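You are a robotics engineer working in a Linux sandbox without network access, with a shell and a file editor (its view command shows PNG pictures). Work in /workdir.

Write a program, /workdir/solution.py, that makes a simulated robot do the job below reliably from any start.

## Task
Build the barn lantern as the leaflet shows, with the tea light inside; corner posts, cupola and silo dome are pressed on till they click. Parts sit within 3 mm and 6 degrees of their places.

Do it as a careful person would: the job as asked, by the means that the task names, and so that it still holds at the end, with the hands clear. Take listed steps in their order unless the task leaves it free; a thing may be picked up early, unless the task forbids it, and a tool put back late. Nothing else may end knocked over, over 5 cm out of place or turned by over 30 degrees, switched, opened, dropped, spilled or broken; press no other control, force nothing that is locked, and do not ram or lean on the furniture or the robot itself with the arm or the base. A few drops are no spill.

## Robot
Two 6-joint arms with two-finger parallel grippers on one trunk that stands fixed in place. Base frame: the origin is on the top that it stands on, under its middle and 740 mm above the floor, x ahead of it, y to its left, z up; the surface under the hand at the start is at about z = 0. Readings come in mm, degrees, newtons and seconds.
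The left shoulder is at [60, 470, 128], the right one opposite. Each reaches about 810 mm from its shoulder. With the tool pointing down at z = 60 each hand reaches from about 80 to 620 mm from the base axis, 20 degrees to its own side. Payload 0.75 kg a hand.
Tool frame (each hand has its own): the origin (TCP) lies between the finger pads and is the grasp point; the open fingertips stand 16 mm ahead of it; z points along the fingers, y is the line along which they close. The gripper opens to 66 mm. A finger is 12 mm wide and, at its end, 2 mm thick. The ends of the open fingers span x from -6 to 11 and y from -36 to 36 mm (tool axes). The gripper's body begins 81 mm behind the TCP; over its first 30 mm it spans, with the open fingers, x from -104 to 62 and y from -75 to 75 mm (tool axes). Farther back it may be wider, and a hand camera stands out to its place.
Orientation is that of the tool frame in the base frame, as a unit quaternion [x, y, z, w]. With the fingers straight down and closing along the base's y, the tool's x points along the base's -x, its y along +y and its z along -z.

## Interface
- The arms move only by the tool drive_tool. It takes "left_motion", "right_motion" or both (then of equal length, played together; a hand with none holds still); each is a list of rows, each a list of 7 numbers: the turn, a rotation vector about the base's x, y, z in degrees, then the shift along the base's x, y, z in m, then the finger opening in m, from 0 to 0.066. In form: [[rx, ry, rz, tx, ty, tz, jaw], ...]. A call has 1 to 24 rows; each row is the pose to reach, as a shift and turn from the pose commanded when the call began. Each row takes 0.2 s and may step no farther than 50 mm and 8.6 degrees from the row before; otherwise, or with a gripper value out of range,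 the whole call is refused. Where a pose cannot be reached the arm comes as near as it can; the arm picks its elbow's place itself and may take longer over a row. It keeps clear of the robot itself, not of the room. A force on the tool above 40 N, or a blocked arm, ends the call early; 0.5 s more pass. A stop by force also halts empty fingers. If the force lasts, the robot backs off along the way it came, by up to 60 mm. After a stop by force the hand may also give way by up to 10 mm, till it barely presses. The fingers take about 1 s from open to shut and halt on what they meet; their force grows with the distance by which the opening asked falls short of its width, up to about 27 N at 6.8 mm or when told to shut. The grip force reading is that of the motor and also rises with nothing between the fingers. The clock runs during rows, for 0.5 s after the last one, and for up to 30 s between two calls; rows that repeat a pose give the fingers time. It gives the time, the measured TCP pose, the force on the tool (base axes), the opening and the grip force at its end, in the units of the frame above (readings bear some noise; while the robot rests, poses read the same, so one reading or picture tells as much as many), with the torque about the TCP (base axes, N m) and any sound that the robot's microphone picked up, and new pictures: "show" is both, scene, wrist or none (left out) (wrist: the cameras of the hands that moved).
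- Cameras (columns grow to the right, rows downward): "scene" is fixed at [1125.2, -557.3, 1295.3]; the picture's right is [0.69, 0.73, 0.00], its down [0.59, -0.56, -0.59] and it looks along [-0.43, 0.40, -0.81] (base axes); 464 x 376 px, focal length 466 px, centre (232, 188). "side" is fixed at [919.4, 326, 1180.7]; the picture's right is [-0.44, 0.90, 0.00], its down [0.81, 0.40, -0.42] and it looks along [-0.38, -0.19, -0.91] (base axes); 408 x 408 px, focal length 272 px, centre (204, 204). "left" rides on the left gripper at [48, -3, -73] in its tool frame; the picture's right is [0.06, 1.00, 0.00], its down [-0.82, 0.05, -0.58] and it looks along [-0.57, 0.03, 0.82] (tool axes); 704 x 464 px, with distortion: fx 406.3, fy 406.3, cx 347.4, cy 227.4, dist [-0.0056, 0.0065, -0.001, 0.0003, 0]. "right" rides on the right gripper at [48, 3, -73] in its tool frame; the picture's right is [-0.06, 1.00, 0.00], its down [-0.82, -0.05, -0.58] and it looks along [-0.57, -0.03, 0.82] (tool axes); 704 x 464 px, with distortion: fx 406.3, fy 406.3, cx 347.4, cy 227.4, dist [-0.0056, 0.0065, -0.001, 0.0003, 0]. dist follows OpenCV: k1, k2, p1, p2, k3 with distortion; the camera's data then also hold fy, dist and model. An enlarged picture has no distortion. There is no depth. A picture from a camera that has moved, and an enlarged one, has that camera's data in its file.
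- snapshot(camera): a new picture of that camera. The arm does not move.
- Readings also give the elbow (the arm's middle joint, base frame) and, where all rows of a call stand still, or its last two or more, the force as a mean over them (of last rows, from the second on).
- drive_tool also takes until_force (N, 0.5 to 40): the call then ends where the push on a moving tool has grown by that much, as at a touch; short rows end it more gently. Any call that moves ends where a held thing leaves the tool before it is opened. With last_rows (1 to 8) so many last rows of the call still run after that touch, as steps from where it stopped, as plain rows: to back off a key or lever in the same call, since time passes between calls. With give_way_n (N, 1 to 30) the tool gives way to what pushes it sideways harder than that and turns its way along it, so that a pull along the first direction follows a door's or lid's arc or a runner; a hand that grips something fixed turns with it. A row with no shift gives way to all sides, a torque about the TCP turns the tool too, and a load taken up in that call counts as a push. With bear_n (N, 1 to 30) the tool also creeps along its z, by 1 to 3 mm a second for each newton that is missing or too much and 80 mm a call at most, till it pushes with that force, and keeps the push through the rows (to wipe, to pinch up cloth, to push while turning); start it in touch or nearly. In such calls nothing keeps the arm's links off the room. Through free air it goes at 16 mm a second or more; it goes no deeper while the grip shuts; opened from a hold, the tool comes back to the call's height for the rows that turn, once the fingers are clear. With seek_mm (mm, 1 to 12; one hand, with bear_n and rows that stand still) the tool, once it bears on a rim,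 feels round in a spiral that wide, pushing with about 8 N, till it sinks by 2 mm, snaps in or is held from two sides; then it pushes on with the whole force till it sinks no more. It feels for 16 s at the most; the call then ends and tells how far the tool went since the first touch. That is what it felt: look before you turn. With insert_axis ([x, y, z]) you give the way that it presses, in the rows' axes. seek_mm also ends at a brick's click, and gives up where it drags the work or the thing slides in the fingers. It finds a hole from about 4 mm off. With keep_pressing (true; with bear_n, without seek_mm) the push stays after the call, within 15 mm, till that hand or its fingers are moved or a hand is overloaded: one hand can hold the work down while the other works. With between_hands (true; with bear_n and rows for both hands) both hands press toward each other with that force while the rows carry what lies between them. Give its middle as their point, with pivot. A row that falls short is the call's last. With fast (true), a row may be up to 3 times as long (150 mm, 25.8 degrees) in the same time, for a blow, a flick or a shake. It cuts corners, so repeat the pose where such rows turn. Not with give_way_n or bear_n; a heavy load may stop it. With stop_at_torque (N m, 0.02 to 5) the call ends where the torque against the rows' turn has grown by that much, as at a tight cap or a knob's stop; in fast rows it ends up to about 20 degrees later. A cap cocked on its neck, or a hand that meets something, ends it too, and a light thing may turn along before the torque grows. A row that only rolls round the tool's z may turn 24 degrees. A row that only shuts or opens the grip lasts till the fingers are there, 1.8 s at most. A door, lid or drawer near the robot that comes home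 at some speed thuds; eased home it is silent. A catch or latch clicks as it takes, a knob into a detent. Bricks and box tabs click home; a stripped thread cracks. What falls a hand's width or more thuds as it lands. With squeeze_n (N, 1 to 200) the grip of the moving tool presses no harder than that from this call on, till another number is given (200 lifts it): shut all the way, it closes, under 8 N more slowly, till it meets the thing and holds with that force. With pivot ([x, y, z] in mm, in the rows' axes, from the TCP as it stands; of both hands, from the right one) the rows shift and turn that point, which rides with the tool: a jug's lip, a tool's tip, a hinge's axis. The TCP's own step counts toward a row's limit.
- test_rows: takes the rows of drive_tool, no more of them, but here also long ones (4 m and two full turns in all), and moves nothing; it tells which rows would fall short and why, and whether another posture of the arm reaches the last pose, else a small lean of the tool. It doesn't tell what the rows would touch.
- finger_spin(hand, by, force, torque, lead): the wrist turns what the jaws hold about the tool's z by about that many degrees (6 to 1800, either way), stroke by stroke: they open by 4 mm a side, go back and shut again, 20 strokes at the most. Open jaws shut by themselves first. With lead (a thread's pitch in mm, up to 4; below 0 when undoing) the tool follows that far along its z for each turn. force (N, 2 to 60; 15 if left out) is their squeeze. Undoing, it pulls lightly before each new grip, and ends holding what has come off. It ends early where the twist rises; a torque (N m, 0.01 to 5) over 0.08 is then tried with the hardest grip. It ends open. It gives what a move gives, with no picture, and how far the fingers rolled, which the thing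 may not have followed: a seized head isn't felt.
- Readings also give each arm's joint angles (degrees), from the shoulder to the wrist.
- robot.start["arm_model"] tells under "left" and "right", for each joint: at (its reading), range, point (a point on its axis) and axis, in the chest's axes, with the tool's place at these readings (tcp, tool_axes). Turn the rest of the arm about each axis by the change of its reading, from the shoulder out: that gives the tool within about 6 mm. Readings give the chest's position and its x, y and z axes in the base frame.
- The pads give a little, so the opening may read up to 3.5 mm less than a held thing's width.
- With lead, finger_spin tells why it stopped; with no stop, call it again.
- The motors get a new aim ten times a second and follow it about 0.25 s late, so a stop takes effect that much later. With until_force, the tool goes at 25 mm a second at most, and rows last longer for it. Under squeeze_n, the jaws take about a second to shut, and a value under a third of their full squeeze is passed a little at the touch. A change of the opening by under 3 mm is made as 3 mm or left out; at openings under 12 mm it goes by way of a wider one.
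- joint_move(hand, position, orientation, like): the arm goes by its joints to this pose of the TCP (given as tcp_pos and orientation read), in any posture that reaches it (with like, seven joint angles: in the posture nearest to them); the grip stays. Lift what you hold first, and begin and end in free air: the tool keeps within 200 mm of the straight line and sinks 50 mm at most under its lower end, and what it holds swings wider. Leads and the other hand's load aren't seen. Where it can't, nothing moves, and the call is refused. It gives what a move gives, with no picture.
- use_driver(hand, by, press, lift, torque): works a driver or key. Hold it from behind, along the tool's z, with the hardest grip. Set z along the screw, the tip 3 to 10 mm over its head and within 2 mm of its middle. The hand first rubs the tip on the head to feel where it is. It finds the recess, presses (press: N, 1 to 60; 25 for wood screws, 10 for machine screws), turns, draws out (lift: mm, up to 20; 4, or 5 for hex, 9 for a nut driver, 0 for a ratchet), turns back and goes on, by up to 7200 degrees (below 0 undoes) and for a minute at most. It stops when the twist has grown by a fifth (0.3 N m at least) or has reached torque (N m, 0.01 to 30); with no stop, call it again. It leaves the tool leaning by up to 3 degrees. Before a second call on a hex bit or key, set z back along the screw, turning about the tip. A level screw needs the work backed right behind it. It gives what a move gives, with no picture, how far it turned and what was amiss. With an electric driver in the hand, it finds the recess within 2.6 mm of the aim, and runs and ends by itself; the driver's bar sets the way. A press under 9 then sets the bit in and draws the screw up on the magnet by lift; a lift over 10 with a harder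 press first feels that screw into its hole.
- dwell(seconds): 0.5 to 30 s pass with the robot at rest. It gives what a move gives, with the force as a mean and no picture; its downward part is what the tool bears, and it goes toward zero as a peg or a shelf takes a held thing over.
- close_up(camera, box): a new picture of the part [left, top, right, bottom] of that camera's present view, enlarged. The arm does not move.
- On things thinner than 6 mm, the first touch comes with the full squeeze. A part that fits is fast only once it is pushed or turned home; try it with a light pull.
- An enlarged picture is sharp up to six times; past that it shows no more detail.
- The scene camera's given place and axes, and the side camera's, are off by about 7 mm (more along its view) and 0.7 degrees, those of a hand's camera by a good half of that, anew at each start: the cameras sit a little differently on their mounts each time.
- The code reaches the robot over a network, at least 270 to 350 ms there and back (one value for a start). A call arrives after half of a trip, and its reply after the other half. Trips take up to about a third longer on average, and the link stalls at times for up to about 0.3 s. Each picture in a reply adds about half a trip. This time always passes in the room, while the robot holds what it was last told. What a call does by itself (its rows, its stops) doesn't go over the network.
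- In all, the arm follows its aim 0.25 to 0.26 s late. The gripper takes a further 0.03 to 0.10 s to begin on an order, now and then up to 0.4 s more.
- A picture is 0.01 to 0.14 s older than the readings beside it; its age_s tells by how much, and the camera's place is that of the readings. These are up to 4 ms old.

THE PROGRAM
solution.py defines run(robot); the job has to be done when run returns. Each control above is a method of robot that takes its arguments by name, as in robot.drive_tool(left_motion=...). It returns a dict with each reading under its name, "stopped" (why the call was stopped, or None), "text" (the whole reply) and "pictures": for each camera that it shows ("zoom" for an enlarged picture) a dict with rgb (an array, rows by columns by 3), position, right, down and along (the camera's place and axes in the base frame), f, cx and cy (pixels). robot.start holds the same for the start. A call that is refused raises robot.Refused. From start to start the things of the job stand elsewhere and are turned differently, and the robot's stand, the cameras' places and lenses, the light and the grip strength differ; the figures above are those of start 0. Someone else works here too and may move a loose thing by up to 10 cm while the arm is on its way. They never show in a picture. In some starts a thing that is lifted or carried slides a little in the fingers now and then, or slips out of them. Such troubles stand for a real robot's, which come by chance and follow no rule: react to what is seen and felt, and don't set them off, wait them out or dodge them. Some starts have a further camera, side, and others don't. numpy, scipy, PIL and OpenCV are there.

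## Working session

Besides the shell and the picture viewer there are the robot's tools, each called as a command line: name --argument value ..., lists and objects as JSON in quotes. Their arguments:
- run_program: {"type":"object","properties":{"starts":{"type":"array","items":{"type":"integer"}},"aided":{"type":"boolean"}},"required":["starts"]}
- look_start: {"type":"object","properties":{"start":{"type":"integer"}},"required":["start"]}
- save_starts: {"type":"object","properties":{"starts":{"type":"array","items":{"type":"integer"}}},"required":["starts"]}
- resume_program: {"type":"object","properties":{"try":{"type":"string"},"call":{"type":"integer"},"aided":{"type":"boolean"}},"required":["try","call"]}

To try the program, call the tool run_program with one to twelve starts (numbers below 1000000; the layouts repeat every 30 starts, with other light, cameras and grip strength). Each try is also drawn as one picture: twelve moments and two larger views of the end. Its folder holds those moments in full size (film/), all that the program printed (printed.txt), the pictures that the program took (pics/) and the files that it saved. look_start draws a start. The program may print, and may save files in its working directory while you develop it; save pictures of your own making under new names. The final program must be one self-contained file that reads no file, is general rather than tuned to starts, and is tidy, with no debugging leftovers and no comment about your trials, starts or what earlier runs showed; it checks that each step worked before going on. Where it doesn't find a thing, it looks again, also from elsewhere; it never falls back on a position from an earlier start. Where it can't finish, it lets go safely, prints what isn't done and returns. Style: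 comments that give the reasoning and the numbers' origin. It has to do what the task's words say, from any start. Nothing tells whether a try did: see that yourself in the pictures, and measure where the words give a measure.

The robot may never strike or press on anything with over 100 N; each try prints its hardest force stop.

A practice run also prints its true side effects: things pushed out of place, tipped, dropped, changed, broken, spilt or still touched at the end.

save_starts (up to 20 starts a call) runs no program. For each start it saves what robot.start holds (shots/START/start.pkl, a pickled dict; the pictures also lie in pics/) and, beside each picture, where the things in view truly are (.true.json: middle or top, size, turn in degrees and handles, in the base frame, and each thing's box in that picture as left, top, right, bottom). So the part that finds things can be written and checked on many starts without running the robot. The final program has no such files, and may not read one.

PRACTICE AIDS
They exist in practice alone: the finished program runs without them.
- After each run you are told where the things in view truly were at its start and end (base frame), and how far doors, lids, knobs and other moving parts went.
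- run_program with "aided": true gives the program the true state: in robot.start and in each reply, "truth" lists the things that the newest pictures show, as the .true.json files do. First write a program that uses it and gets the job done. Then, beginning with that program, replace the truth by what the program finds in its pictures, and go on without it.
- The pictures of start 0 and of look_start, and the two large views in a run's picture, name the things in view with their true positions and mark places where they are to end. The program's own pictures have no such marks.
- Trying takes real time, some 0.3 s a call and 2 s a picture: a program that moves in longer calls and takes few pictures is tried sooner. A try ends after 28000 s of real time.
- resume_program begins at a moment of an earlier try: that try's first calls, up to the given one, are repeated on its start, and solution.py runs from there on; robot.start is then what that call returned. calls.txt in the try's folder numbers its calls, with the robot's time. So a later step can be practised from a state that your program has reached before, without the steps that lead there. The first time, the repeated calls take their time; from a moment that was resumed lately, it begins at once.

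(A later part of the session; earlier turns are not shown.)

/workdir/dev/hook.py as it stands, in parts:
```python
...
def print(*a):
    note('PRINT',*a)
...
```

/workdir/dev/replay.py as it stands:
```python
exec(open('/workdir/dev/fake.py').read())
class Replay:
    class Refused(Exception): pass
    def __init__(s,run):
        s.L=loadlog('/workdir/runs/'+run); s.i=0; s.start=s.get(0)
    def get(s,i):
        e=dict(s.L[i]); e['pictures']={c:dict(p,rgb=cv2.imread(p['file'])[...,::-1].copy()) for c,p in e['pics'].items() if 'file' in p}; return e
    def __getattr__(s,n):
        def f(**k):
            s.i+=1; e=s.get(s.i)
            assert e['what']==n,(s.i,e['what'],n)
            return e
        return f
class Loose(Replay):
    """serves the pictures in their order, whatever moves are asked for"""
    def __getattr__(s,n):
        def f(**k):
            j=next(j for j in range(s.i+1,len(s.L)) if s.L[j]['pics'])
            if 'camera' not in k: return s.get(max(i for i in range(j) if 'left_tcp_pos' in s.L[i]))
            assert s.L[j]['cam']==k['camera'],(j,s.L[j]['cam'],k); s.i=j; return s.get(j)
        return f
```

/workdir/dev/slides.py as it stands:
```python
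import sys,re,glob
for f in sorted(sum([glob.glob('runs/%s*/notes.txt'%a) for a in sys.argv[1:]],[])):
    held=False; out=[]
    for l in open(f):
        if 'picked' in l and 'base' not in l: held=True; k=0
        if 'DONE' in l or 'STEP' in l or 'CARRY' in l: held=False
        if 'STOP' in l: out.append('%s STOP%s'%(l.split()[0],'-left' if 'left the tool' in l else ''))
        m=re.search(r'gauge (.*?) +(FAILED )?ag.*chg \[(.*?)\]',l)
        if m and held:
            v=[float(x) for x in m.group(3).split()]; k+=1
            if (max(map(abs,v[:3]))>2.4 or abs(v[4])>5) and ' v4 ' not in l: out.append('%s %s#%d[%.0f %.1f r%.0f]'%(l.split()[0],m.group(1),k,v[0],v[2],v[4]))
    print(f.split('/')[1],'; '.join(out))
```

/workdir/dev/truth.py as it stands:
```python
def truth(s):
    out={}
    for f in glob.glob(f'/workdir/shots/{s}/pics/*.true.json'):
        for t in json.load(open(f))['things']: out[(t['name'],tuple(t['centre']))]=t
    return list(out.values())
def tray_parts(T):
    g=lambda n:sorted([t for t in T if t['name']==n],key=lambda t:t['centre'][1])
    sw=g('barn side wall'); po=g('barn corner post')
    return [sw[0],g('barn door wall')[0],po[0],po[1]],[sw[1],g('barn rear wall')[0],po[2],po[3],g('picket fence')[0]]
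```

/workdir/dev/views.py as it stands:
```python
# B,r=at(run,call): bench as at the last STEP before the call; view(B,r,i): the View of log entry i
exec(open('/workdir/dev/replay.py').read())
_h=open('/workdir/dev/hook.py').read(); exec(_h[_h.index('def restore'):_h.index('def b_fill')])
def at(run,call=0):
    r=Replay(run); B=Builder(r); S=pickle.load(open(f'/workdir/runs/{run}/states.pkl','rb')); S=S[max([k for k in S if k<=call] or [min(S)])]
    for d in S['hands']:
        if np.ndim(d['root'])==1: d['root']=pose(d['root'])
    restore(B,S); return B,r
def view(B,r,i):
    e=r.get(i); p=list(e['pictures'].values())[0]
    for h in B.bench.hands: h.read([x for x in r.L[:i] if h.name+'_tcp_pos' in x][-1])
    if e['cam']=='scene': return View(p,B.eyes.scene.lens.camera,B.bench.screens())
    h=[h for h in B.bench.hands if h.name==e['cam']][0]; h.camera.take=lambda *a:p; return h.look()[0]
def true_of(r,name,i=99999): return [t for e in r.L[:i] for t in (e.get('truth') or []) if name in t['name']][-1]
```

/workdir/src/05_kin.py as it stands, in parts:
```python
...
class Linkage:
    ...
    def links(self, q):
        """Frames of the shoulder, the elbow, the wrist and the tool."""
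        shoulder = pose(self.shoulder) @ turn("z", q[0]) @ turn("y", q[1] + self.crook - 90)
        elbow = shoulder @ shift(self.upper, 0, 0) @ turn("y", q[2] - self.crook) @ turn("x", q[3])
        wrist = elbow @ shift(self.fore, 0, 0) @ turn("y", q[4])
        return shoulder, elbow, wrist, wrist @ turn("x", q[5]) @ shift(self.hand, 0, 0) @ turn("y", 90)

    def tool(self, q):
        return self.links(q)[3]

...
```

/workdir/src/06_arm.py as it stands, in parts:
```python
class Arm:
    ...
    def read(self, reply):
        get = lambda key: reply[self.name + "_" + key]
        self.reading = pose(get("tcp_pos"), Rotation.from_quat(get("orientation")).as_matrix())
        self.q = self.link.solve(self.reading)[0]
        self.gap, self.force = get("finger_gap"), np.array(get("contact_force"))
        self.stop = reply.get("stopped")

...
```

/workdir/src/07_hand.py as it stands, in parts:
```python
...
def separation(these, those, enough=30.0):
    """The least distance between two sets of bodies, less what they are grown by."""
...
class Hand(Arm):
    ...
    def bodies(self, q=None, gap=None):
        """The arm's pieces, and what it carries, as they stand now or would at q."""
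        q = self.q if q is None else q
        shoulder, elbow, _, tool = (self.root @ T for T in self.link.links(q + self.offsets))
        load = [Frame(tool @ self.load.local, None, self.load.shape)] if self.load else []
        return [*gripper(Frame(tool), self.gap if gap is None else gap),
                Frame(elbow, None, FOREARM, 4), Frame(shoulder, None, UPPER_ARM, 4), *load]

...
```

```bash
cd /workdir; cat n.sh; for s in 3 4 6; do echo "== $s"; grep -E "CAL|stock" runs/020_start$s/notes.txt | cut -c1-420; tail -n 60 runs/020_start$s/notes.txt | grep -vE "STEP" | cut -c1-190 | uniq -f2 | head -32; done
```

```text
#!/bin/bash
# n.sh run [from-call] [to-call] [width]
awk -v a=${2:-0} -v b=${3:-99999} '$1>=a && $1<=b' runs/$1/notes.txt | grep -v ' stock ' | cut -c1-5,12- | sed 's/  */ /g; s/\[ /[/g; s/ base \[.*//; s/\.\([] ]\)/\1/g; s/ \]/]/g; s/-0\([] ]\)/0\1/g; s/\([ (\[-]\)0\./\1./g' | cut -c1-${4:-260}
== 3
  68  168.2 CAL True [1.9 2.5 2.6 2.1 0.9 1.7 2.9 2.5 0.7 0.6 0.4 1.  0.5 0.4 1.2 0.7 0.8 1.3]
 115  280.7 stock tea light:err [ 2.5  8.  -0.1] tilt 0/0 roof:err [ 3.4  6.1 -0.7] tilt 0/0 cupola:err [2.  5.8 0.6] tilt 77/77 vane:err [-0.2  5.3  0.8] tilt 1/0 silo:err [-0.   6.2 -0.3] tilt 1/0 dome:err [ 1.7  8.7 -2.4] tilt 8/0 ('right', [0.5, -0.2, -0.4, -0.5, -0.7, -0.9]) ('left', [-2.2, -0.1, -0.0, 8.9, -0.3, -3.4])
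 714 1279.9   gauge door wall  ag 0.92 v2 t1 chg [-0.3 -0.1  0.4  0.1  0.2  0.3] err [ 3.3  5.3 -0.8] tilt 0/0 seat [-0.5 -0.3 -0.1  0.1 -0.  -0.2] base [-0.2  0.1 -0.1]
 721 1286.3   gauge door wall  ag 0.94 v4 t1 chg [-0.6  0.8  0.1  0.   0.1  0.1] err [ 2.7  6.4 -0.7] tilt 0/0 seat [-0.1 -0.2 -0.   0.1 -0.1  0. ] base [0.9 0.3 0. ]
 721 1286.3 DONE door wall [-0.1 -0.2 -0.   0.1 -0.1  0. ]
 732 1311.2   gauge rear wall  ag 0.93 v4 t1 chg [-0.2  1.1 -0.3  0.   0.4 -0. ] err [-0.9  7.5 -0.3] tilt 0/0
 732 1311.2 CARRY rear wall left cost 0.04 slant 5 from [430. 411.  60.] to [333.  -3.  66.] 
 744 1336.7   picked rear wall gap 2.70 off [-1.3  0.4 -0.3]
 758 1369.5   gauge rear wall  ag 0.95 v6 t1 chg [-0.2  0.7  0.5  0.1 -0.1 -0.4] err [ 2.9  6.8 -0.3] tilt 0/0 seat [ 0.2  1.8 77.4  0.1 -0.2  0.3] base [-0.2 -0.4 -0.1]
 761 1374.0   gauge rear wall  ag 0.94 v2 t1 chg [-0.2  0.2  0.5 -0.4 -0.1  0.3] err [3.1 6.7 0.2] tilt 1/0 seat [-0.2  0.4 65.9  0.4 -0.4 -0.4] base [0.3 0.4 0.1]
 767 1381.6   sink  (-0.1 -0.0 67.0) (-0.7 -1.7 64.2) (0.7 -1.7 62.2) (0.6 -1.2 61.4) (-0.8 0.9 57.9) f-1
 780 1397.8   sink  (-0.8 0.9 57.9) (-0.1 -0.5 49.8 p1) ..8.. (0.4 -1.0 -0.6 p1) (0.1 -0.7 -0.4 p3) (0.2 -1.0 -0.5 p5) (0.2 -0.6 -0.6 p7) f7
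 782 1397.8   gauge rear wall  ag 0.95 v2 t1 chg [-1.1  0.2 -0.2 -0.4 -0.7  0.4] err [ 1.5  7.1 -1.2] tilt 1/0 seat [ 1.5  0.7 -0.5  0.2 -0.5 -0.6] base [0.1 0.1 0.1]
 789 1404.0   gauge rear wall  ag 0.91 v4 t1 chg [ 1.2 -0.9  0.3 -0.3  0.2  0.2] err [ 2.6  6.5 -0.8] tilt 1/0 seat [ 0.9  0.2 -0.1  0.4 -0.3 -0.2] base [-0.5 -0.4 -0.1]
 789 1404.0 DONE rear wall [ 0.9  0.2 -0.1  0.4 -0.3 -0.2]
 799 1423.8   gauge roof  ag 0.92 v4 t1 chg [ 0.   0.5  0.2  0.4  0.1 -0.2] err [ 3.5  6.6 -0.5] tilt 0/0
 799 1423.8 CARRY roof right cost 1.00 slant 10 from [ 419. -158.   42.] to [379.   3. 108.] 
 806 1437.3   picked roof gap 22.80 off [0.4 0.6 1.6]
 821 1467.2   gauge roof  ag 0.90 v6 t1 chg [-0.8  0.7 -2.1  0.3 -0.1 -0.2] err [3.2 6.3 0.3] tilt 0/0 seat [-0.  -1.2 26.8  0.1  0.2 -0.1] base [0.1 0.3 0.3]
 824 1471.7   gauge roof  ag 0.90 v2 t1 chg [-0.9  0.7 -0.5 -0.1  0.1  0. ] err [3.6 6.2 0.4] tilt 0/0 seat [ 0.2 -0.4 13.9  0.3  0.  -0.4] base [-0.2  0.1  0.4]
 828 1477.2   sink  (0.3 -0.2 13.5) (-1.1 0.4 10.9) (0.7 0.4 7.8) f-1
 835 1484.5   sink  (0.7 0.4 7.8) (0.8 -0.4 4.7 p1) ..2.. (0.3 -0.6 0.4 p1) (0.8 -0.2 0.1 p3) (0.4 -0.4 0.1 p5) (1.1 -0.1 0.1 p7) f12
 837 1484.5   gauge roof  ag 0.93 v2 t1 chg [ 0.2  0.1  0.2  0.2 -0.1 -0. ] err [3.9 6.  0.4] tilt 0/0 seat [-0.1 -0.4 -0.1 -0.1  0.1  0.3] base [-0.  -0.6 -0.3]
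 844 1492.0   gauge roof  ag 0.92 v4 t1 chg [-1.3  0.3  0.5 -0.1  0.1 -0.2] err [2.5 6.7 0.9] tilt 0/0 seat [ 0.1  0.1  0.4 -0.   0.   0.3] base [ 0.7  0.7 -0.2]
 844 1492.0 DONE roof [ 0.1  0.1  0.4 -0.   0.   0.3]
 854 1513.7   gauge cupola  ag 0.89 v4 t1 chg [-0.7  0.2  0.2 -0.6  2.   0.9] err [1.3 6.  0.7] tilt 77/77
 854 1513.7 CARRY cupola left cost 2.64 slant 80 from [321. 187.  15.] to [230. 350.  15.] DETOUR
 865 1537.5   picked cupola gap 26.20 off [1.3 0.1 0.6]
 878 1586.0 TEXT right hand out of reach, approached as far as the arm can: row 15 (row 15: the arm would meet the robot's body; short by 5.0 mm and 3.0 degrees)
 879 1587.0 TEXT right hand out of reach, approached as far as the arm can: row 1 (row 1: the arm would meet the robot's body; short by 4.0 mm and 2.0 degrees)
 883 1587.0   gauge cupola  ag 0.90 v6 t1 chg [ 0.5  0.1 -0.9  0.1 -0.2 -0.2] err [0.7 4.6 0.5] tilt 78/78 seat [-22.5   0.    4.2  -0.   -0.1   0. ] base [0. 0. 0.]
 886 1590.8   gauge cupola FAILED ag 0.13 v2 t20 chg [ 0. -0.  0. -0. -0.  0.] err [0.6 4.9 0.3] tilt 78/78 seat [-12.4   0.5   3.   -0.1   0.1  -0. ] base [0. 0. 0.]
 891 1597.3   sink  (0.1 -0.4 10.9) (1.0 -0.3 9.3) (-0.0 0.3 7.1) (-0.0 0.6 4.0) (-0.2 -0.2 1.6) f4
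 894 1600.4   sink  (-0.2 -0.2 1.6) (-0.2 -0.1 -0.1) (0.0 -0.2 -0.3) (0.2 -0.2 -0.3 p1) f15
== 4
  61  152.8 CAL True [1.2 0.4 0.4 0.7 0.7 1.  0.5 1.  0.3 1.2 0.7 0.5 0.7 1.2 0.6 0.7 0.7 1.2]
 108  261.8 stock tea light:err [-1.  -5.5  0.2] tilt 1/0 roof:err [-0.5 -3.8 -0.1] tilt 0/0 cupola:err [ 4.  -3.6 -0.2] tilt 75/75 vane:err [ 3.6 -4.1 -0.1] tilt 1/0 silo:err [ 5.5 -5.7 -1.3] tilt 0/0 dome:err [ 4.6 -6.3 -0.6] tilt 0/0 ('right', [-0.2, 0.1, -0.0, -1.5, 1.1, -0.5]) ('left', [-0.7, 0.6, -0.3, 0.6, -1.8, -1.9])
 743 1354.1 DONE door wall [-0.3 -0.3 -0.2 -0.2 -0.1  0.3]
 754 1381.2   gauge roof  ag 0.90 v4 t1 chg [-0.4  0.2 -0.3 -0.   0.1  0. ] err [-0.9 -3.6 -0.4] tilt 0/0
 754 1381.2 CARRY roof right cost 0.16 slant 10 from [ 368. -260.   43.] to [391.  -9. 107.] 
 765 1403.3   picked roof gap 23.10 off [ 1.2 -1.   0.3]
 777 1427.0   gauge roof  ag 0.95 v6 t1 chg [-1.7  0.1  3.6  0.7  0.3 -0.2] err [ 2.5 -4.6  0.7] tilt 1/1 seat [ 0.7 -1.3 20.2  0.2  0.6  0.3] base [-0.3 -0.2 -0. ]
 780 1431.1   gauge roof  ag 0.94 v2 t1 chg [-0.3  0.3 -0.4 -0.2 -0.2  0.2] err [ 2.  -5.   0.8] tilt 0/0 seat [ 1.2 -0.3 15.3 -0.3  0.1 -0.2] base [ 0.1 -0.6 -0.1]
 792 1444.5   sink  (-1.1 -0.6 13.2) (0.2 0.5 12.3) (0.2 0.5 12.3) (0.2 0.5 12.3) (-0.0 0.1 8.6 p1) (-0.2 -0.5 4.1 p1) f3
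 797 1449.7   sink  (-0.2 -0.5 4.1) (-0.3 -0.6 0.2 p1) (-0.3 -0.7 0.3 p1) (0.1 -0.2 0.0 p3) (0.2 0.6 0.1 p5) (0.2 0.6 0.0 p7) f11
 799 1449.7   gauge roof  ag 0.95 v2 t1 chg [-0.2  0.   0.1  0.1 -0.3 -0. ] err [ 1.9 -4.2  0.4] tilt 0/0 seat [-0.1  0.1 -0.1 -0.2  0.   0.1] base [-0. -0.  0.]
 806 1456.5   gauge roof  ag 0.96 v4 t1 chg [-0.1  0.2 -0.1 -0.3  0.2  0.2] err [ 1.9 -3.9  0.4] tilt 0/0 seat [-0.2  0.1 -0.1 -0.2  0.1  0.1] base [-0.   0.3  0.1]
 806 1456.5 DONE roof [-0.2  0.1 -0.1 -0.2  0.1  0.1]
 816 1479.0   gauge cupola  ag 0.95 v4 t1 chg [-0.9  0.1  0.7 -0.7  2.2 -1.2] err [ 4.1 -3.5  0.5] tilt 76/75
 816 1479.0 CARRY cupola left cost 2.83 slant 40 from [365. 204.  23.] to [391.  -9. 152.] 
 826 1502.1   picked cupola gap 26.60 off [ 0.1 -0.1 -0.4]
 839 1524.6   gauge cupola  ag 0.94 v6 t1 chg [-0.4  0.5  0.5  0.  -0.5 -0.5] err [ 2.1 -4.4 -0.2] tilt 1/1 seat [-1.   0.5 19.9  0.2  0.6  0. ] base [ 0.   0.4 -0. ]
 842 1528.6   gauge cupola  ag 0.93 v2 t1 chg [-0.3 -0.   0.2 -0.3 -0.3  0.2] err [ 2.3 -4.2 -0.1] tilt 1/1 seat [ 2.2 -1.1 12.6  0.3  0.6  0. ] base [-1.2  1.5 -0.1]
 849 1537.0   sink  (0.4 -0.6 11.0) (-0.1 -0.8 10.7) (-0.3 -0.3 8.5) (0.2 -0.8 6.7) (0.6 0.3 6.8) (0.2 0.3 4.2 p1) f4
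 852 1540.0   sink  (0.2 0.3 4.2) (0.2 -0.6 1.6 p1) (0.5 -1.3 1.8 p1) (0.4 -1.3 1.9 p3) f8
 854 1540.0   gauge cupola  ag 0.95 v2 t1 chg [-0.  -0.1  0.2  0.6  0.1 -0.4] err [ 2.1 -3.4 -0. ] tilt 1/0 seat [ 1.3 -1.3  2.  -0.7 -0.1  0. ] base [-0.2 -0.2  0.2]
 857 1544.6 TEXT heard: snap
 857 1544.6   sink CLICK (0.8 -1.7 2.0) (0.9 0.1 1.6 p6) (1.0 -0.4 1.4 p9) (1.7 0.4 0.6 p12) f9
 860 1549.8 DONE cupola clicked
 870 1571.0   gauge vane  ag 0.87 v4 t1 chg [ 0.6  1.2  0.2  0.1 -0.3 -0.9] err [ 4.2 -2.9  0.1] tilt 1/0
 870 1571.0 CARRY vane left cost 1.96 slant 10 from [357. 106.  15.] to [230. 400.  15.] DETOUR
 880 1599.0   picked vane gap 42.70 off [-1.4  0.9 -0.6]
 885 1617.9 TEXT right hand out of reach, approached as far as the arm can: row 14 (row 14: the arm would meet the robot's body; short by 14.0 mm and 1.0 degrees)
 888 1621.4 TEXT right hand out of reach, approached as far as the arm can: row 8 (row 8: the arm would meet the robot's body; short by 16.0 mm and 5.0 degrees)
 892 1621.4   gauge vane  ag 0.85 v6 t20 chg [-0.1 -0.2 -0.1  2.5  0.1 -0.5] err [ 6.5 -3.3  0.7] tilt 3/3 seat [-1.6 -0.1 20.8  0.1  2.6 -0.1] base [0. 0. 0.]
 893 1627.0 STOP stopped in row 3 (left hand): the held thing left the tool; the commanded pose is now the measured one
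 894 1629.0 PRINT Setback: the vane has slipped out of the left hand.
 895 1630.7 TEXT right hand out of reach, approached as far as the arm can: row 3 (row 3: joint 3 at its end (1 is at the shoulder); short by 38.0 mm and 4.0 degrees)
 901 1645.5 SEEK vane
== 6
  60  157.5 CAL True [0.8 1.1 2.  0.4 0.6 0.7 1.3 0.6 0.5 0.7 0.4 1.4 0.8 0.5 1.3 1.1 0.4 0.7]
 126  311.8 stock tea light:err [-2.4  1.   0.2] tilt 0/0 roof:err [-2.5 -0.2 -0.4] tilt 0/0 cupola:err [-4.4 -0.5  0.2] tilt 77/77 vane:err [-3.6 -0.6 -0.6] tilt 99/99 silo:err [-3.9  0.7 -0.5] tilt 0/0 dome:err [-5.5  1.4 -0.9] tilt 9/17 ('right', [-0.1, 0.2, 0.5, 1.1, -0.3, 1.3]) ('left', [0.8, -0.5, -0.1, -2.1, 1.7, 1.1])
 845 1584.6   gauge door wall  ag 0.91 v2 t1 chg [ 0.1 -0.1  0.3 -1.3  0.1  0.2] err [-3.4  0.2 -0.9] tilt 1/1 seat [-0.3 -0.8 -0.2 -1.1  0.  -0.1] base [ 0.  -0.1 -0. ]
 852 1591.7   gauge door wall  ag 0.93 v4 t1 chg [-0.  -0.5  0.2  0.8 -0.3  0.2] err [-3.5 -0.7 -0.7] tilt 0/0 seat [-0.2 -0.8  0.  -0.3 -0.   0.1] base [ 0.1 -0.2  0.1]
 852 1591.7 DONE door wall [-0.2 -0.8  0.  -0.3 -0.   0.1]
 864 1618.9   gauge roof  ag 0.97 v4 t1 chg [-1.  -0.2  0.1  0.3 -0.1 -0.1] err [-2.5 -0.4 -0.3] tilt 0/0
 864 1618.9 CARRY roof right cost 0.00 slant 0 from [ 309. -296.   43.] to [340. -70. 108.] 
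 873 1636.3   picked roof gap 23.10 off [-0.3  1.  -0.5]
 886 1661.9   gauge roof  ag 0.92 v6 t1 chg [ 0.5 -0.3  0.6  0.  -0.2  0.1] err [-3.   0.1 -0.1] tilt 1/0 seat [ 0.5 -0.2 26.4  0.6 -0.1  0.2] base [-0.2 -0.1 -0. ]
 889 1666.2   gauge roof  ag 0.95 v2 t1 chg [ 0.9  0.4  0.2  0.1  0.2 -0.4] err [-4.6 -1.1  0.4] tilt 0/0 seat [ 0.5 -1.7 15.9  0.1 -0.2  0.6] base [-0.2 -0.2 -0.2]
 895 1673.7   sink  (-0.0 0.2 14.5) (0.2 0.6 12.2) (-0.1 -0.5 9.5) (0.1 0.2 7.8) f1
 904 1683.2   sink  (0.1 0.2 7.8) (0.4 0.3 7.1 p1) ..4.. (-0.3 0.8 -0.6 p1) (0.4 1.5 -0.7 p3) (0.4 1.6 -0.7 p5) (0.4 1.6 -0.7 p7) f13
 906 1683.2   gauge roof  ag 0.94 v2 t1 chg [-0.1  0.2 -0.7  0.   0.4  0.1] err [-4.2 -0.8  0.6] tilt 0/0 seat [-0.5  0.9  0.1 -0.   0.1 -1.2] base [0.1 1.  1. ]
 913 1690.3   gauge roof  ag 0.95 v4 t1 chg [ 0.3  0.6 -0.   0.2 -0.1 -0.1] err [-3.9 -0.3  0.7] tilt 0/0 seat [ 0.2  1.6  0.2  0.2  0.  -0.5] base [-0.6 -0.3 -0.7]
 913 1690.3 DONE roof [ 0.2  1.6  0.2  0.2  0.  -0.5]
 923 1711.9   gauge cupola  ag 0.95 v4 t1 chg [ 0.   0.3  0.1  0.6 -0.9  0.1] err [-4.4 -0.1  0.3] tilt 77/77
 923 1711.9 CARRY cupola left cost 2.48 slant 40 from [343. 171.  14.] to [340. -68. 152.] 
 933 1730.6   picked cupola gap 26.60 off [ 2.  -0.9  0.2]
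 947 1758.3   gauge cupola  ag 0.95 v6 t1 chg [-1.   0.3  0.   0.7  0.1  1.1] err [-3.9  0.2  0. ] tilt 0/0 seat [-0.7 -1.6 23.4  0.2 -0.1 -0. ] base [ 0.2  0.1 -0. ]
 950 1762.5   gauge cupola  ag 0.96 v2 t1 chg [-0.1  0.1 -0.1 -0.2 -0.4 -0.3] err [-3.5 -0.  -0.3] tilt 0/0 seat [ 0.6 -1.3 11.4 -0.4  0.  -0. ] base [0.9 1.3 0. ]
 956 1770.1   sink  (0.7 -0.0 10.9) (1.6 -0.7 12.4) (-0.4 -0.7 9.1) (-0.6 -0.6 8.9) (-0.6 -0.3 6.7 p1) (-0.8 0.1 3.2 p1) f4
 959 1773.3   sink  (-0.8 0.1 3.2) (-0.4 -0.9 2.1 p1) (-0.5 -0.8 2.1 p1) (-0.7 -1.4 1.9 p3) f6
 961 1773.3   gauge cupola  ag 0.97 v2 t1 chg [ 0.2 -0.1  0.2 -0.4 -0.2 -0.6] err [-3.3  0.2 -0.2] tilt 0/0 seat [-0.6 -1.3  1.5 -0.1 -0.3  0. ] base [ 0.1 -0.7  0. ]
 965 1778.7   sink  (-1.0 -1.0 1.5) (-1.0 0.2 1.7 p6) (-0.9 0.2 1.7 p9) (-0.8 0.5 1.5 p12) (-0.5 -0.5 1.5 p15) f15
 972 1783.8   gauge cupola  ag 0.97 v4 t1 chg [-0.3  0.1  0.1  0.7 -0.3 -0.7] err [-3.5  0.7  0.1] tilt 0/0 seat [ 0.3 -0.1  0.9  0.  -0.  -0. ] base [-0.9 -1.4  0. ]
 972 1783.8 DONE cupola [ 0.3 -0.1  0.9  0.  -0.  -0. ]
 974 1783.8 PRESS cupola
 992 1815.8 TEXT heard: snap
 992 1815.8   sink CLICK (-0.7 -0.5 3.7) (0.4 -0.4 5.3) ..5.. (0.0 -0.5 -0.6 p8) (0.0 -0.5 -0.6 p11) (0.1 -0.2 -0.9 p14) (-0.2 0.1 -1.5 p17) f21
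 995 1820.4 DONE cupola clicked
1005 1835.7   gauge vane  ag 0.83 v4 t1 chg [-0.2  0.2  0.7 -0.5  0.3 -0.2] err [-3.8 -0.5  0.1] tilt 98/99
1005 1835.7 PRINT Setback: no hand can take the vane to its seat.
1016 1862.1   gauge vane  ag 0.83 v4 t1 chg [-0.2  0.  -0.1  0.1  0.1  0. ] err [-4.  -0.4  0.1] tilt 98/99
1016 1862.1 PRINT Setback: no hand can take the vane to its seat.
```

```bash
cd /workdir && ./n.sh 020_start3 894 999 160 | head -8;  ./n.sh 020_start4 900 999 160 | head -8; grep -hE "PRINT|STOP|out of reach" runs/020_start{7,8,12}/notes.txt | cut -c1-200; grep -c "out of reach" runs/020*/notes.txt; grep -h "CARRY" runs/020*/notes.txt runs/019*/notes.txt runs/018*/notes.txt| grep -E "vane|cupola" | cut -c12-
```

```text
 894 sink (-.2 -.2 1.6) (-.2 -.1 -.1) (.0 -.2 -.3) (.2 -.2 -.3 p1) f15
 896 gauge cupola FAILED ag .00 v2 t20 chg [0 0 0 0 0 0] err [.2 4.8 .4] tilt 78/78 seat [.3 .1 .2 .1 .1 0]
 900 TEXT right hand out of reach, approached as far as the arm can: row 6 (row 6: the arm is stretched; short by 13.0 mm and 2.0 degrees)
 912 gauge cupola ag .91 v4 t1 chg [-.9 -.7 -2 -2.8 2.3 -.1] err [-.4 4.1 -1.5] tilt 77/77
 912 CARRY cupola left cost 2.57 slant 45 from [230 349 13] to [379 4 153] 
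 912 PRINT Setback: row 1 steps farther than a row can; nothing moved.
 916 STEP cupola 1
 918 PRINT Setback: row 1 steps farther than a row can; nothing moved.
 901 SEEK vane
 901 PRINT Setback: row 10 steps farther than a row can; nothing moved.
 901 STEP vane 1
 903 SEEK vane
 903 PRINT Setback: row 9 steps farther than a row can; nothing moved.
 903 STEP vane 1
 905 SEEK vane
 905 PRINT Setback: row 9 steps farther than a row can; nothing moved.
 443  931.5 PRINT Setback: the side wall is no longer where it was.
runs/020_start12/notes.txt:0
runs/020_start3/notes.txt:3
runs/020_start4/notes.txt:3
runs/020_start6/notes.txt:0
runs/020_start7/notes.txt:0
runs/020_start8/notes.txt:0
 CARRY cupola left cost 2.89 slant 50 from [330. 255.  22.] to [372. -24. 152.] 
 CARRY vane left cost 1.46 slant 25 from [244. 295.  15.] to [372. -24. 173.] 
 CARRY cupola left cost 2.64 slant 80 from [321. 187.  15.] to [230. 350.  15.] DETOUR
 CARRY cupola left cost 2.57 slant 45 from [230. 349.  13.] to [379.   4. 153.] 
 CARRY cupola left cost 2.83 slant 40 from [365. 204.  23.] to [391.  -9. 152.] 
 CARRY vane left cost 1.96 slant 10 from [357. 106.  15.] to [230. 400.  15.] DETOUR
 CARRY cupola left cost 2.48 slant 40 from [343. 171.  14.] to [340. -68. 152.] 
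 CARRY cupola left cost 2.74 slant 75 from [343. 259.  22.] to [255. 425.  15.] DETOUR
 CARRY cupola left cost 2.84 slant 50 from [260. 428.  14.] to [431. -41. 152.] 
 CARRY vane left cost 1.89 slant 5 from [264. 318.  15.] to [405.  50.  29.] DETOUR
 CARRY vane left cost 2.00 slant 30 from [404.  50.  20.] to [430. -39. 172.] 
 CARRY cupola left cost 2.59 slant 80 from [286. 287.  14.] to [455. 525.  23.] DETOUR
 CARRY cupola left cost 2.51 slant 40 from [456. 523.  23.] to [375.  73. 152.] 
 CARRY vane left cost 0.12 slant 0 from [281. 331.  15.] to [373.  74. 173.] 
 CARRY cupola left cost 2.60 slant 45 from [366. 334.  15.] to [400.  10. 152.] 
 CARRY vane left cost 2.16 slant 20 from [307. 310.  16.] to [399.  10. 174.] 
 CARRY cupola left cost 2.88 slant 50 from [331. 254.  21.] to [374. -23. 153.] 
 CARRY cupola left cost 3.31 slant 40 from [365. 322.  14.] to [401.  39. 152.] 
 CARRY vane left cost 0.55 slant 15 from [412. 271.  23.] to [402.  40. 172.] 
 CARRY cupola left cost 2.61 slant 40 from [387. 177.  23.] to [369. -20. 152.] 
 CARRY cupola left cost 2.58 slant 80 from [362. 319.  15.] to [330. 400.  15.] DETOUR
 CARRY cupola left cost 2.50 slant 40 from [333. 401.  15.] to [382.  -5. 152.] 
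 CARRY vane left cost 0.79 slant 20 from [266. 268.  16.] to [380.  -7. 174.] 
 CARRY cupola left cost 2.65 slant 40 from [294. 360.  14.] to [368.  24. 152.] 
 CARRY vane left cost 1.87 slant 15 from [318. 251.  15.] to [367.  23. 173.] 
```

View /workdir/runs/020_start4/ov_0892_vane.jpg

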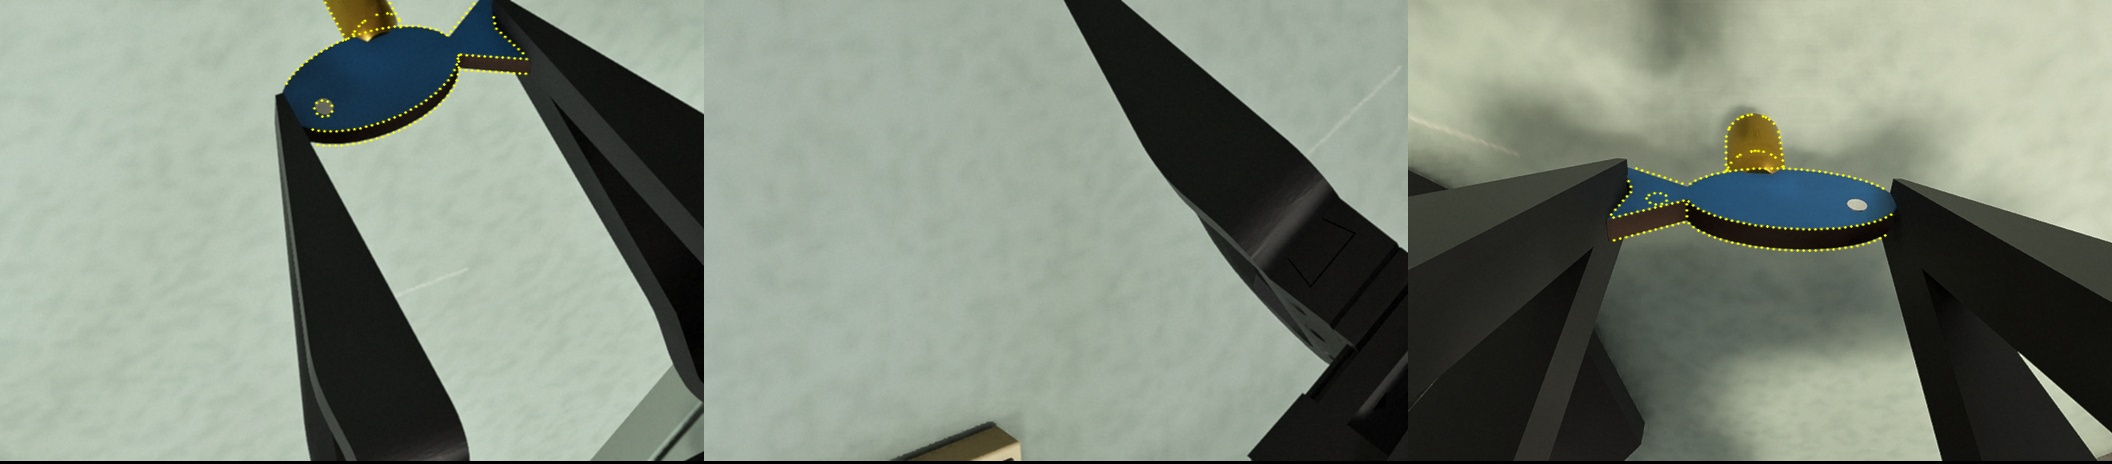

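```bash
cd /workdir && export OMP_NUM_THREADS=1; python3 dev/slides.py 020 | cut -c1-250; cat > tmp/t1.py <<'EOF'
exec(open('/workdir/dev/views.py').read())
for run,calls in (('020_start3',(878,879)),('020_start4',(885,888))):
    B,r=at(run,calls[0]); R,L=B.bench.hands
    for c in calls:
        e=r.L[c]; print(run,c,len(e['args']['right_motion']),e['stopped'],[k for k in e if k not in r.L[c-5]])
        if c==878: print(e['text'][:700])
        for h in R,L: h.read(e)
        print(R.q.round(),L.q.round(),R.tool[:3,3].round(),L.tool[:3,3].round())
        print([[round(separation([a],[b],200)) for b in L.bodies()] for a in R.bodies()])
        print('R',[T[:3,3].round().tolist() for T in R.link.links(R.q)]); print('L',[T[:3,3].round().tolist() for T in L.link.links(L.q)])
print(R.link.hand,R.link.upper,R.link.fore,R.link.limits.tolist())
EOF
python3 tmp/t1.py
```

```text
020_start12 335 post#1[-1 -2.7 r-0]; 390 post#1[2 -2.8 r0]; 651 rear wall#1[-0 2.5 r1]; 913 silo#1[0 3.9 r1]
020_start3 241 post#1[-0 2.6 r-0]
020_start4 713 door wall#1[-0 4.1 r0]; 777 roof#1[-2 3.6 r0]; 893 STOP-left
020_start6 
020_start7 261 post#1[4 0.9 r1]; 1026 dome#1[0 0.6 r8]
020_start8 404 post#3[-0 9.2 r-0]
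020_start3 878 24 None ['clock', 'left_tcp_pos', 'left_orientation', 'left_contact_force', 'left_moment', 'left_finger_gap', 'left_grasp_force', 'left_joint angles', 'left_elbow', 'right_tcp_pos', 'right_orientation', 'right_contact_force', 'right_moment', 'right_finger_gap', 'right_grasp_force', 'right_joint angles', 'right_elbow', 'right hand out of reach, approached as far as the arm can', "right joints allow a turn about the tool's z of", 'chest position', 'chest axes']
clock: 1586.0
left_tcp_pos: [222.8, 340.9, 52.0]
left_orientation: [0.468, 0.881, -0.074, 0.015]
left_contact_force: [1.0, -1.3, 0.6]
left_moment: [0.01, -0.11, 0.04]
left_finger_gap: 26.2
left_grasp_force: 32.9
left_joint angles: [30.4, -18.8, 0.0, 146.1, 10.8, 51.1, -32.2]
left_elbow: [24.9, 490.1, 430.9]
right_tcp_pos: [29.7, 109.1, 301.3]
right_orientation: [-0.144, 0.88, 0.332, 0.307]
right_contact_force: [1.4, -3.2, 0.5]
right_moment: [-0.03, 0.06, 0.16]
right_finger_gap: 65.7
right_grasp_force: 0.0
right_joint angles: [105.0, 20.8, 0.0, 63.1, -43.1, 62.1, 95.3]
right_elbow: [18.0, -313.1, 387.0]
right hand out of reach, approached as far as the arm can: row 15 (row 15: the arm would m
[105.  21.  63. -43.  62.  95.] [-30. -19. 146. -11.  51.  32.] [ 27. 115. 309.] [229. 352.  49.]
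[[200, 200, 199, 200, 200], [200, 200, 200, 200, 200], [200, 200, 200, 200, 200], [200, 200, 200, 200, 200], [200, 200, 200, 200, 200]]
R [[60.0, -470.0, 128.0], [18.0, -313.0, 387.0], [-59.0, -25.0, 419.0], [30.0, 109.0, 301.0]]
L [[60.0, 470.0, 128.0], [25.0, 490.0, 431.0], [231.0, 370.0, 249.0], [223.0, 341.0, 52.0]]
020_start3 879 20 None ['clock', 'left_tcp_pos', 'left_orientation', 'left_contact_force', 'left_moment', 'left_finger_gap', 'left_grasp_force', 'left_joint angles', 'left_elbow', 'right_tcp_pos', 'right_orientation', 'right_contact_force', 'right_moment', 'right_finger_gap', 'right_grasp_force', 'right_joint angles', 'right_elbow', 'right hand out of reach, approached as far as the arm can', "right joints allow a turn about the tool's z of", 'chest position', 'chest axes']
[105.  21.  63. -43.  62.  95.] [-30. -19. 146. -11.  51.  32.] [ 27. 115. 309.] [229. 352.  49.]
[[200, 200, 199, 200, 200], [200, 200, 200, 200, 200], [200, 200, 200, 200, 200], [200, 200, 200, 200, 200], [200, 200, 200, 200, 200]]
R [[60.0, -470.0, 128.0], [18.0, -314.0, 388.0], [-59.0, -25.0, 419.0], [30.0, 109.0, 301.0]]
L [[60.0, 470.0, 128.0], [25.0, 490.0, 431.0], [231.0, 370.0, 249.0], [223.0, 341.0, 52.0]]
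020_start4 885 20 None ['right hand out of reach, approached as far as the arm can', "right joints allow a turn about the tool's z of"]
[103.  27.  59. -42.  52.  90.] [-14. -18. 145.  -9.  62. 142.] [ 29. 157. 285.] [229. 400.  56.]
[[200, 200, 193, 200, 200], [200, 200, 200, 132, 200], [200, 200, 200, 200, 200], [200, 200, 200, 200, 200], [200, 200, 200, 200, 200]]
R [[60.0, -470.0, 128.0], [17.0, -286.0, 368.0], [-52.0, 5.0, 393.0], [21.0, 157.0, 285.0]]
L [[60.0, 470.0, 128.0], [27.0, 478.0, 432.0], [259.0, 421.0, 251.0], [222.0, 402.0, 56.0]]
020_start4 888 16 None ['right hand out of reach, approached as far as the arm can', "right joints allow a turn about the tool's z of"]
[106.  26.  46. -47.  54. 106.] [-14. -18. 145.  -9.  62. 142.] [  8. 156. 391.] [229. 400.  56.]
[[200, 200, 200, 200, 200], [200, 200, 200, 200, 200], [200, 200, 200, 200, 200], [200, 200, 200, 200, 200], [200, 200, 200, 200, 200]]
R [[60.0, -470.0, 128.0], [7.0, -290.0, 370.0], [-73.0, -16.0, 462.0], [-0.0, 156.0, 392.0]]
L [[60.0, 470.0, 128.0], [27.0, 478.0, 432.0], [259.0, 421.0, 251.0], [222.0, 402.0, 56.0]]
199.658358202205 305.8970415025291 299.9844829320343 [[-175.0, 175.0], [-104.0, 70.0], [2.0, 178.0], [-175.0, 175.0], [-105.0, 126.0], [-175.0, 175.0]]
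```

```bash
cd /workdir && cat dev/sim.py dev/fake.py | cut -c1-260
```

```text
exec(open('/workdir/dev/fake.py').read())
tilt=lambda T:angle_between(T[:3,2],-UP)
for n in map(int,sys.argv[1:]):
    b=fake_bench(n%100,n//100); t0=time.time(); out=[]; first=True; tb=0
    for step in b.steps:
        while [s for s in step if not s.part] and [p for p in b.loose() if p.known and p.name in [s.name for s in step]]:
            seats=[s for s in step if not s.part]; p=next_plan(b,seats)
            if first or (p.cost>AWKWARD and not p.part.kind.stands) or p.part.name=='silo':
                t1=time.time(); M=base_moves(b); first=False; tb+=time.time()-t1
                if M: b.base.local=M[-1][2][-1].copy(); b.base.local[2,3]=0; out.append('[%s->%.0f,%.0f,%.0f]'%(''.join(m[0].name[0].upper() if m[2][0,2,3] else m[0].name[0] for m in M),*b.base.local[:2,3],yaw_of(b.base.local))); p=next_plan(b,seats)
            for _ in range(2):
              if p.cost>AWKWARD:
                D=detour(b,p.part,p.seat)
                if D and cheapest(D).cost+.7<p.cost:
                    d=cheapest(D); out.append('(%s %.1f via %s%.1f/%.0f,%.0f)'%(p.part.name[:4],p.cost,d.hand.name[0],d.cost,tilt(p.part.world@d.grasp.tool),tilt(d.seat.world@d.spin@d.grasp.tool))); p.part.local=d.seat.world; p=next_plan(b,seats)
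                else: break
            out+=['%s:%s%.1f/%.0f'%(p.part.name[:4],p.hand.name[0],p.cost,tilt(p.grasp.tool))]*int(p.cost>2)
            p.part.put(p.seat.world,p.seat.parent); p.seat.part=p.part
    print(n,' '.join(out),'%.0fs(%.0f)'%(time.time()-t0,tb),flush=True)
exec(open('/workdir/dev/lib.py').read()); exec(open('/workdir/dev/truth.py').read())
NAMES={'barn rear wall':'rear wall','led tea light':'tea light','barn silo':'silo','barn door wall':'door wall','barn cupola':'cupola','picket fence':'fence','fish weather vane':'vane','barn side wall':'side wall','silo dome':'dome','barn corner post':'post','
class FakeRobot:
    def __init__(s,n): s.start=pickle.load(open(f'/workdir/shots/{n}/start.pkl','rb'))
def fake_bench(n,seed=0):
    rng=np.random.default_rng(seed*100+n); r=FakeRobot(n); b=Bench(r); T=truth(n)
    for h in b.hands: h.q=h.rest.copy(); h.frame.local=h.tool
    t=[t for t in T if 'base' in t['name']][0]; b.base.local=flat(*t['centre'][:2],0,t['yaw']); b.base.known=True
    for side,ts in zip((-1,1),tray_parts(T)):
        w=ts[0]; b.trays[side].local=flat(*w['centre'][:2],FELT,w['yaw'])@inv(tray_layout(side)[0][1]); b.trays[side].known=True
    for t in T:
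        if t['name'] in NAMES:
            p=[p for p in b.parts if p.name==NAMES[t['name']] and not p.known][0]; p.known=True
            R=turn('z',t['yaw']+180*(p.name=='vane'))
            if t['tilt']>2: R=turn('z',rng.uniform(0,360))@turn('x' if p.name=='vane' else 'y',t['tilt']) if p.name!='roof' else R
            p.local=pose(t['centre'])@R@pose(-p.shape.middle)
    p=r.start['pictures']['scene']; v=View(p,Frame(camera_pose(p))); fl=[15,15,.01,.01,.01,5]
    e=search([v],b.base,[turn('z',yaw_of(b.base.local))],b.base.local[:3,3]+lattice(steps(60,6),steps(60,6),[0]),fl,[],6)[0][2][:3,3]-b.base.local[:3,3]
    b.leaflet.local=pose(-e)@search([v],b.leaflet,[turn('z',y) for y in steps(30,3)],lattice(290+steps(130,7),steps(220,7),[0]),fl,[],6,250)[0][2]; b.leaflet.known=True
    return b
def plan_view(b,extra=(),s=.5):
    im=np.full((int(800*s),int(1300*s),3),255,'u1')
    for bodies,col in ((b.things(),(0,0,0)),(extra,(0,0,255))):
        for t in bodies:
            for p in t.shape.pieces:
                P=apply(t.world,p); cv2.polylines(im,[cv2.convexHull((np.c_[650-P[:,1],780-P[:,0]]*s*8).astype(np.int32))],1,col,1,cv2.LINE_AA,3)
    return im
```

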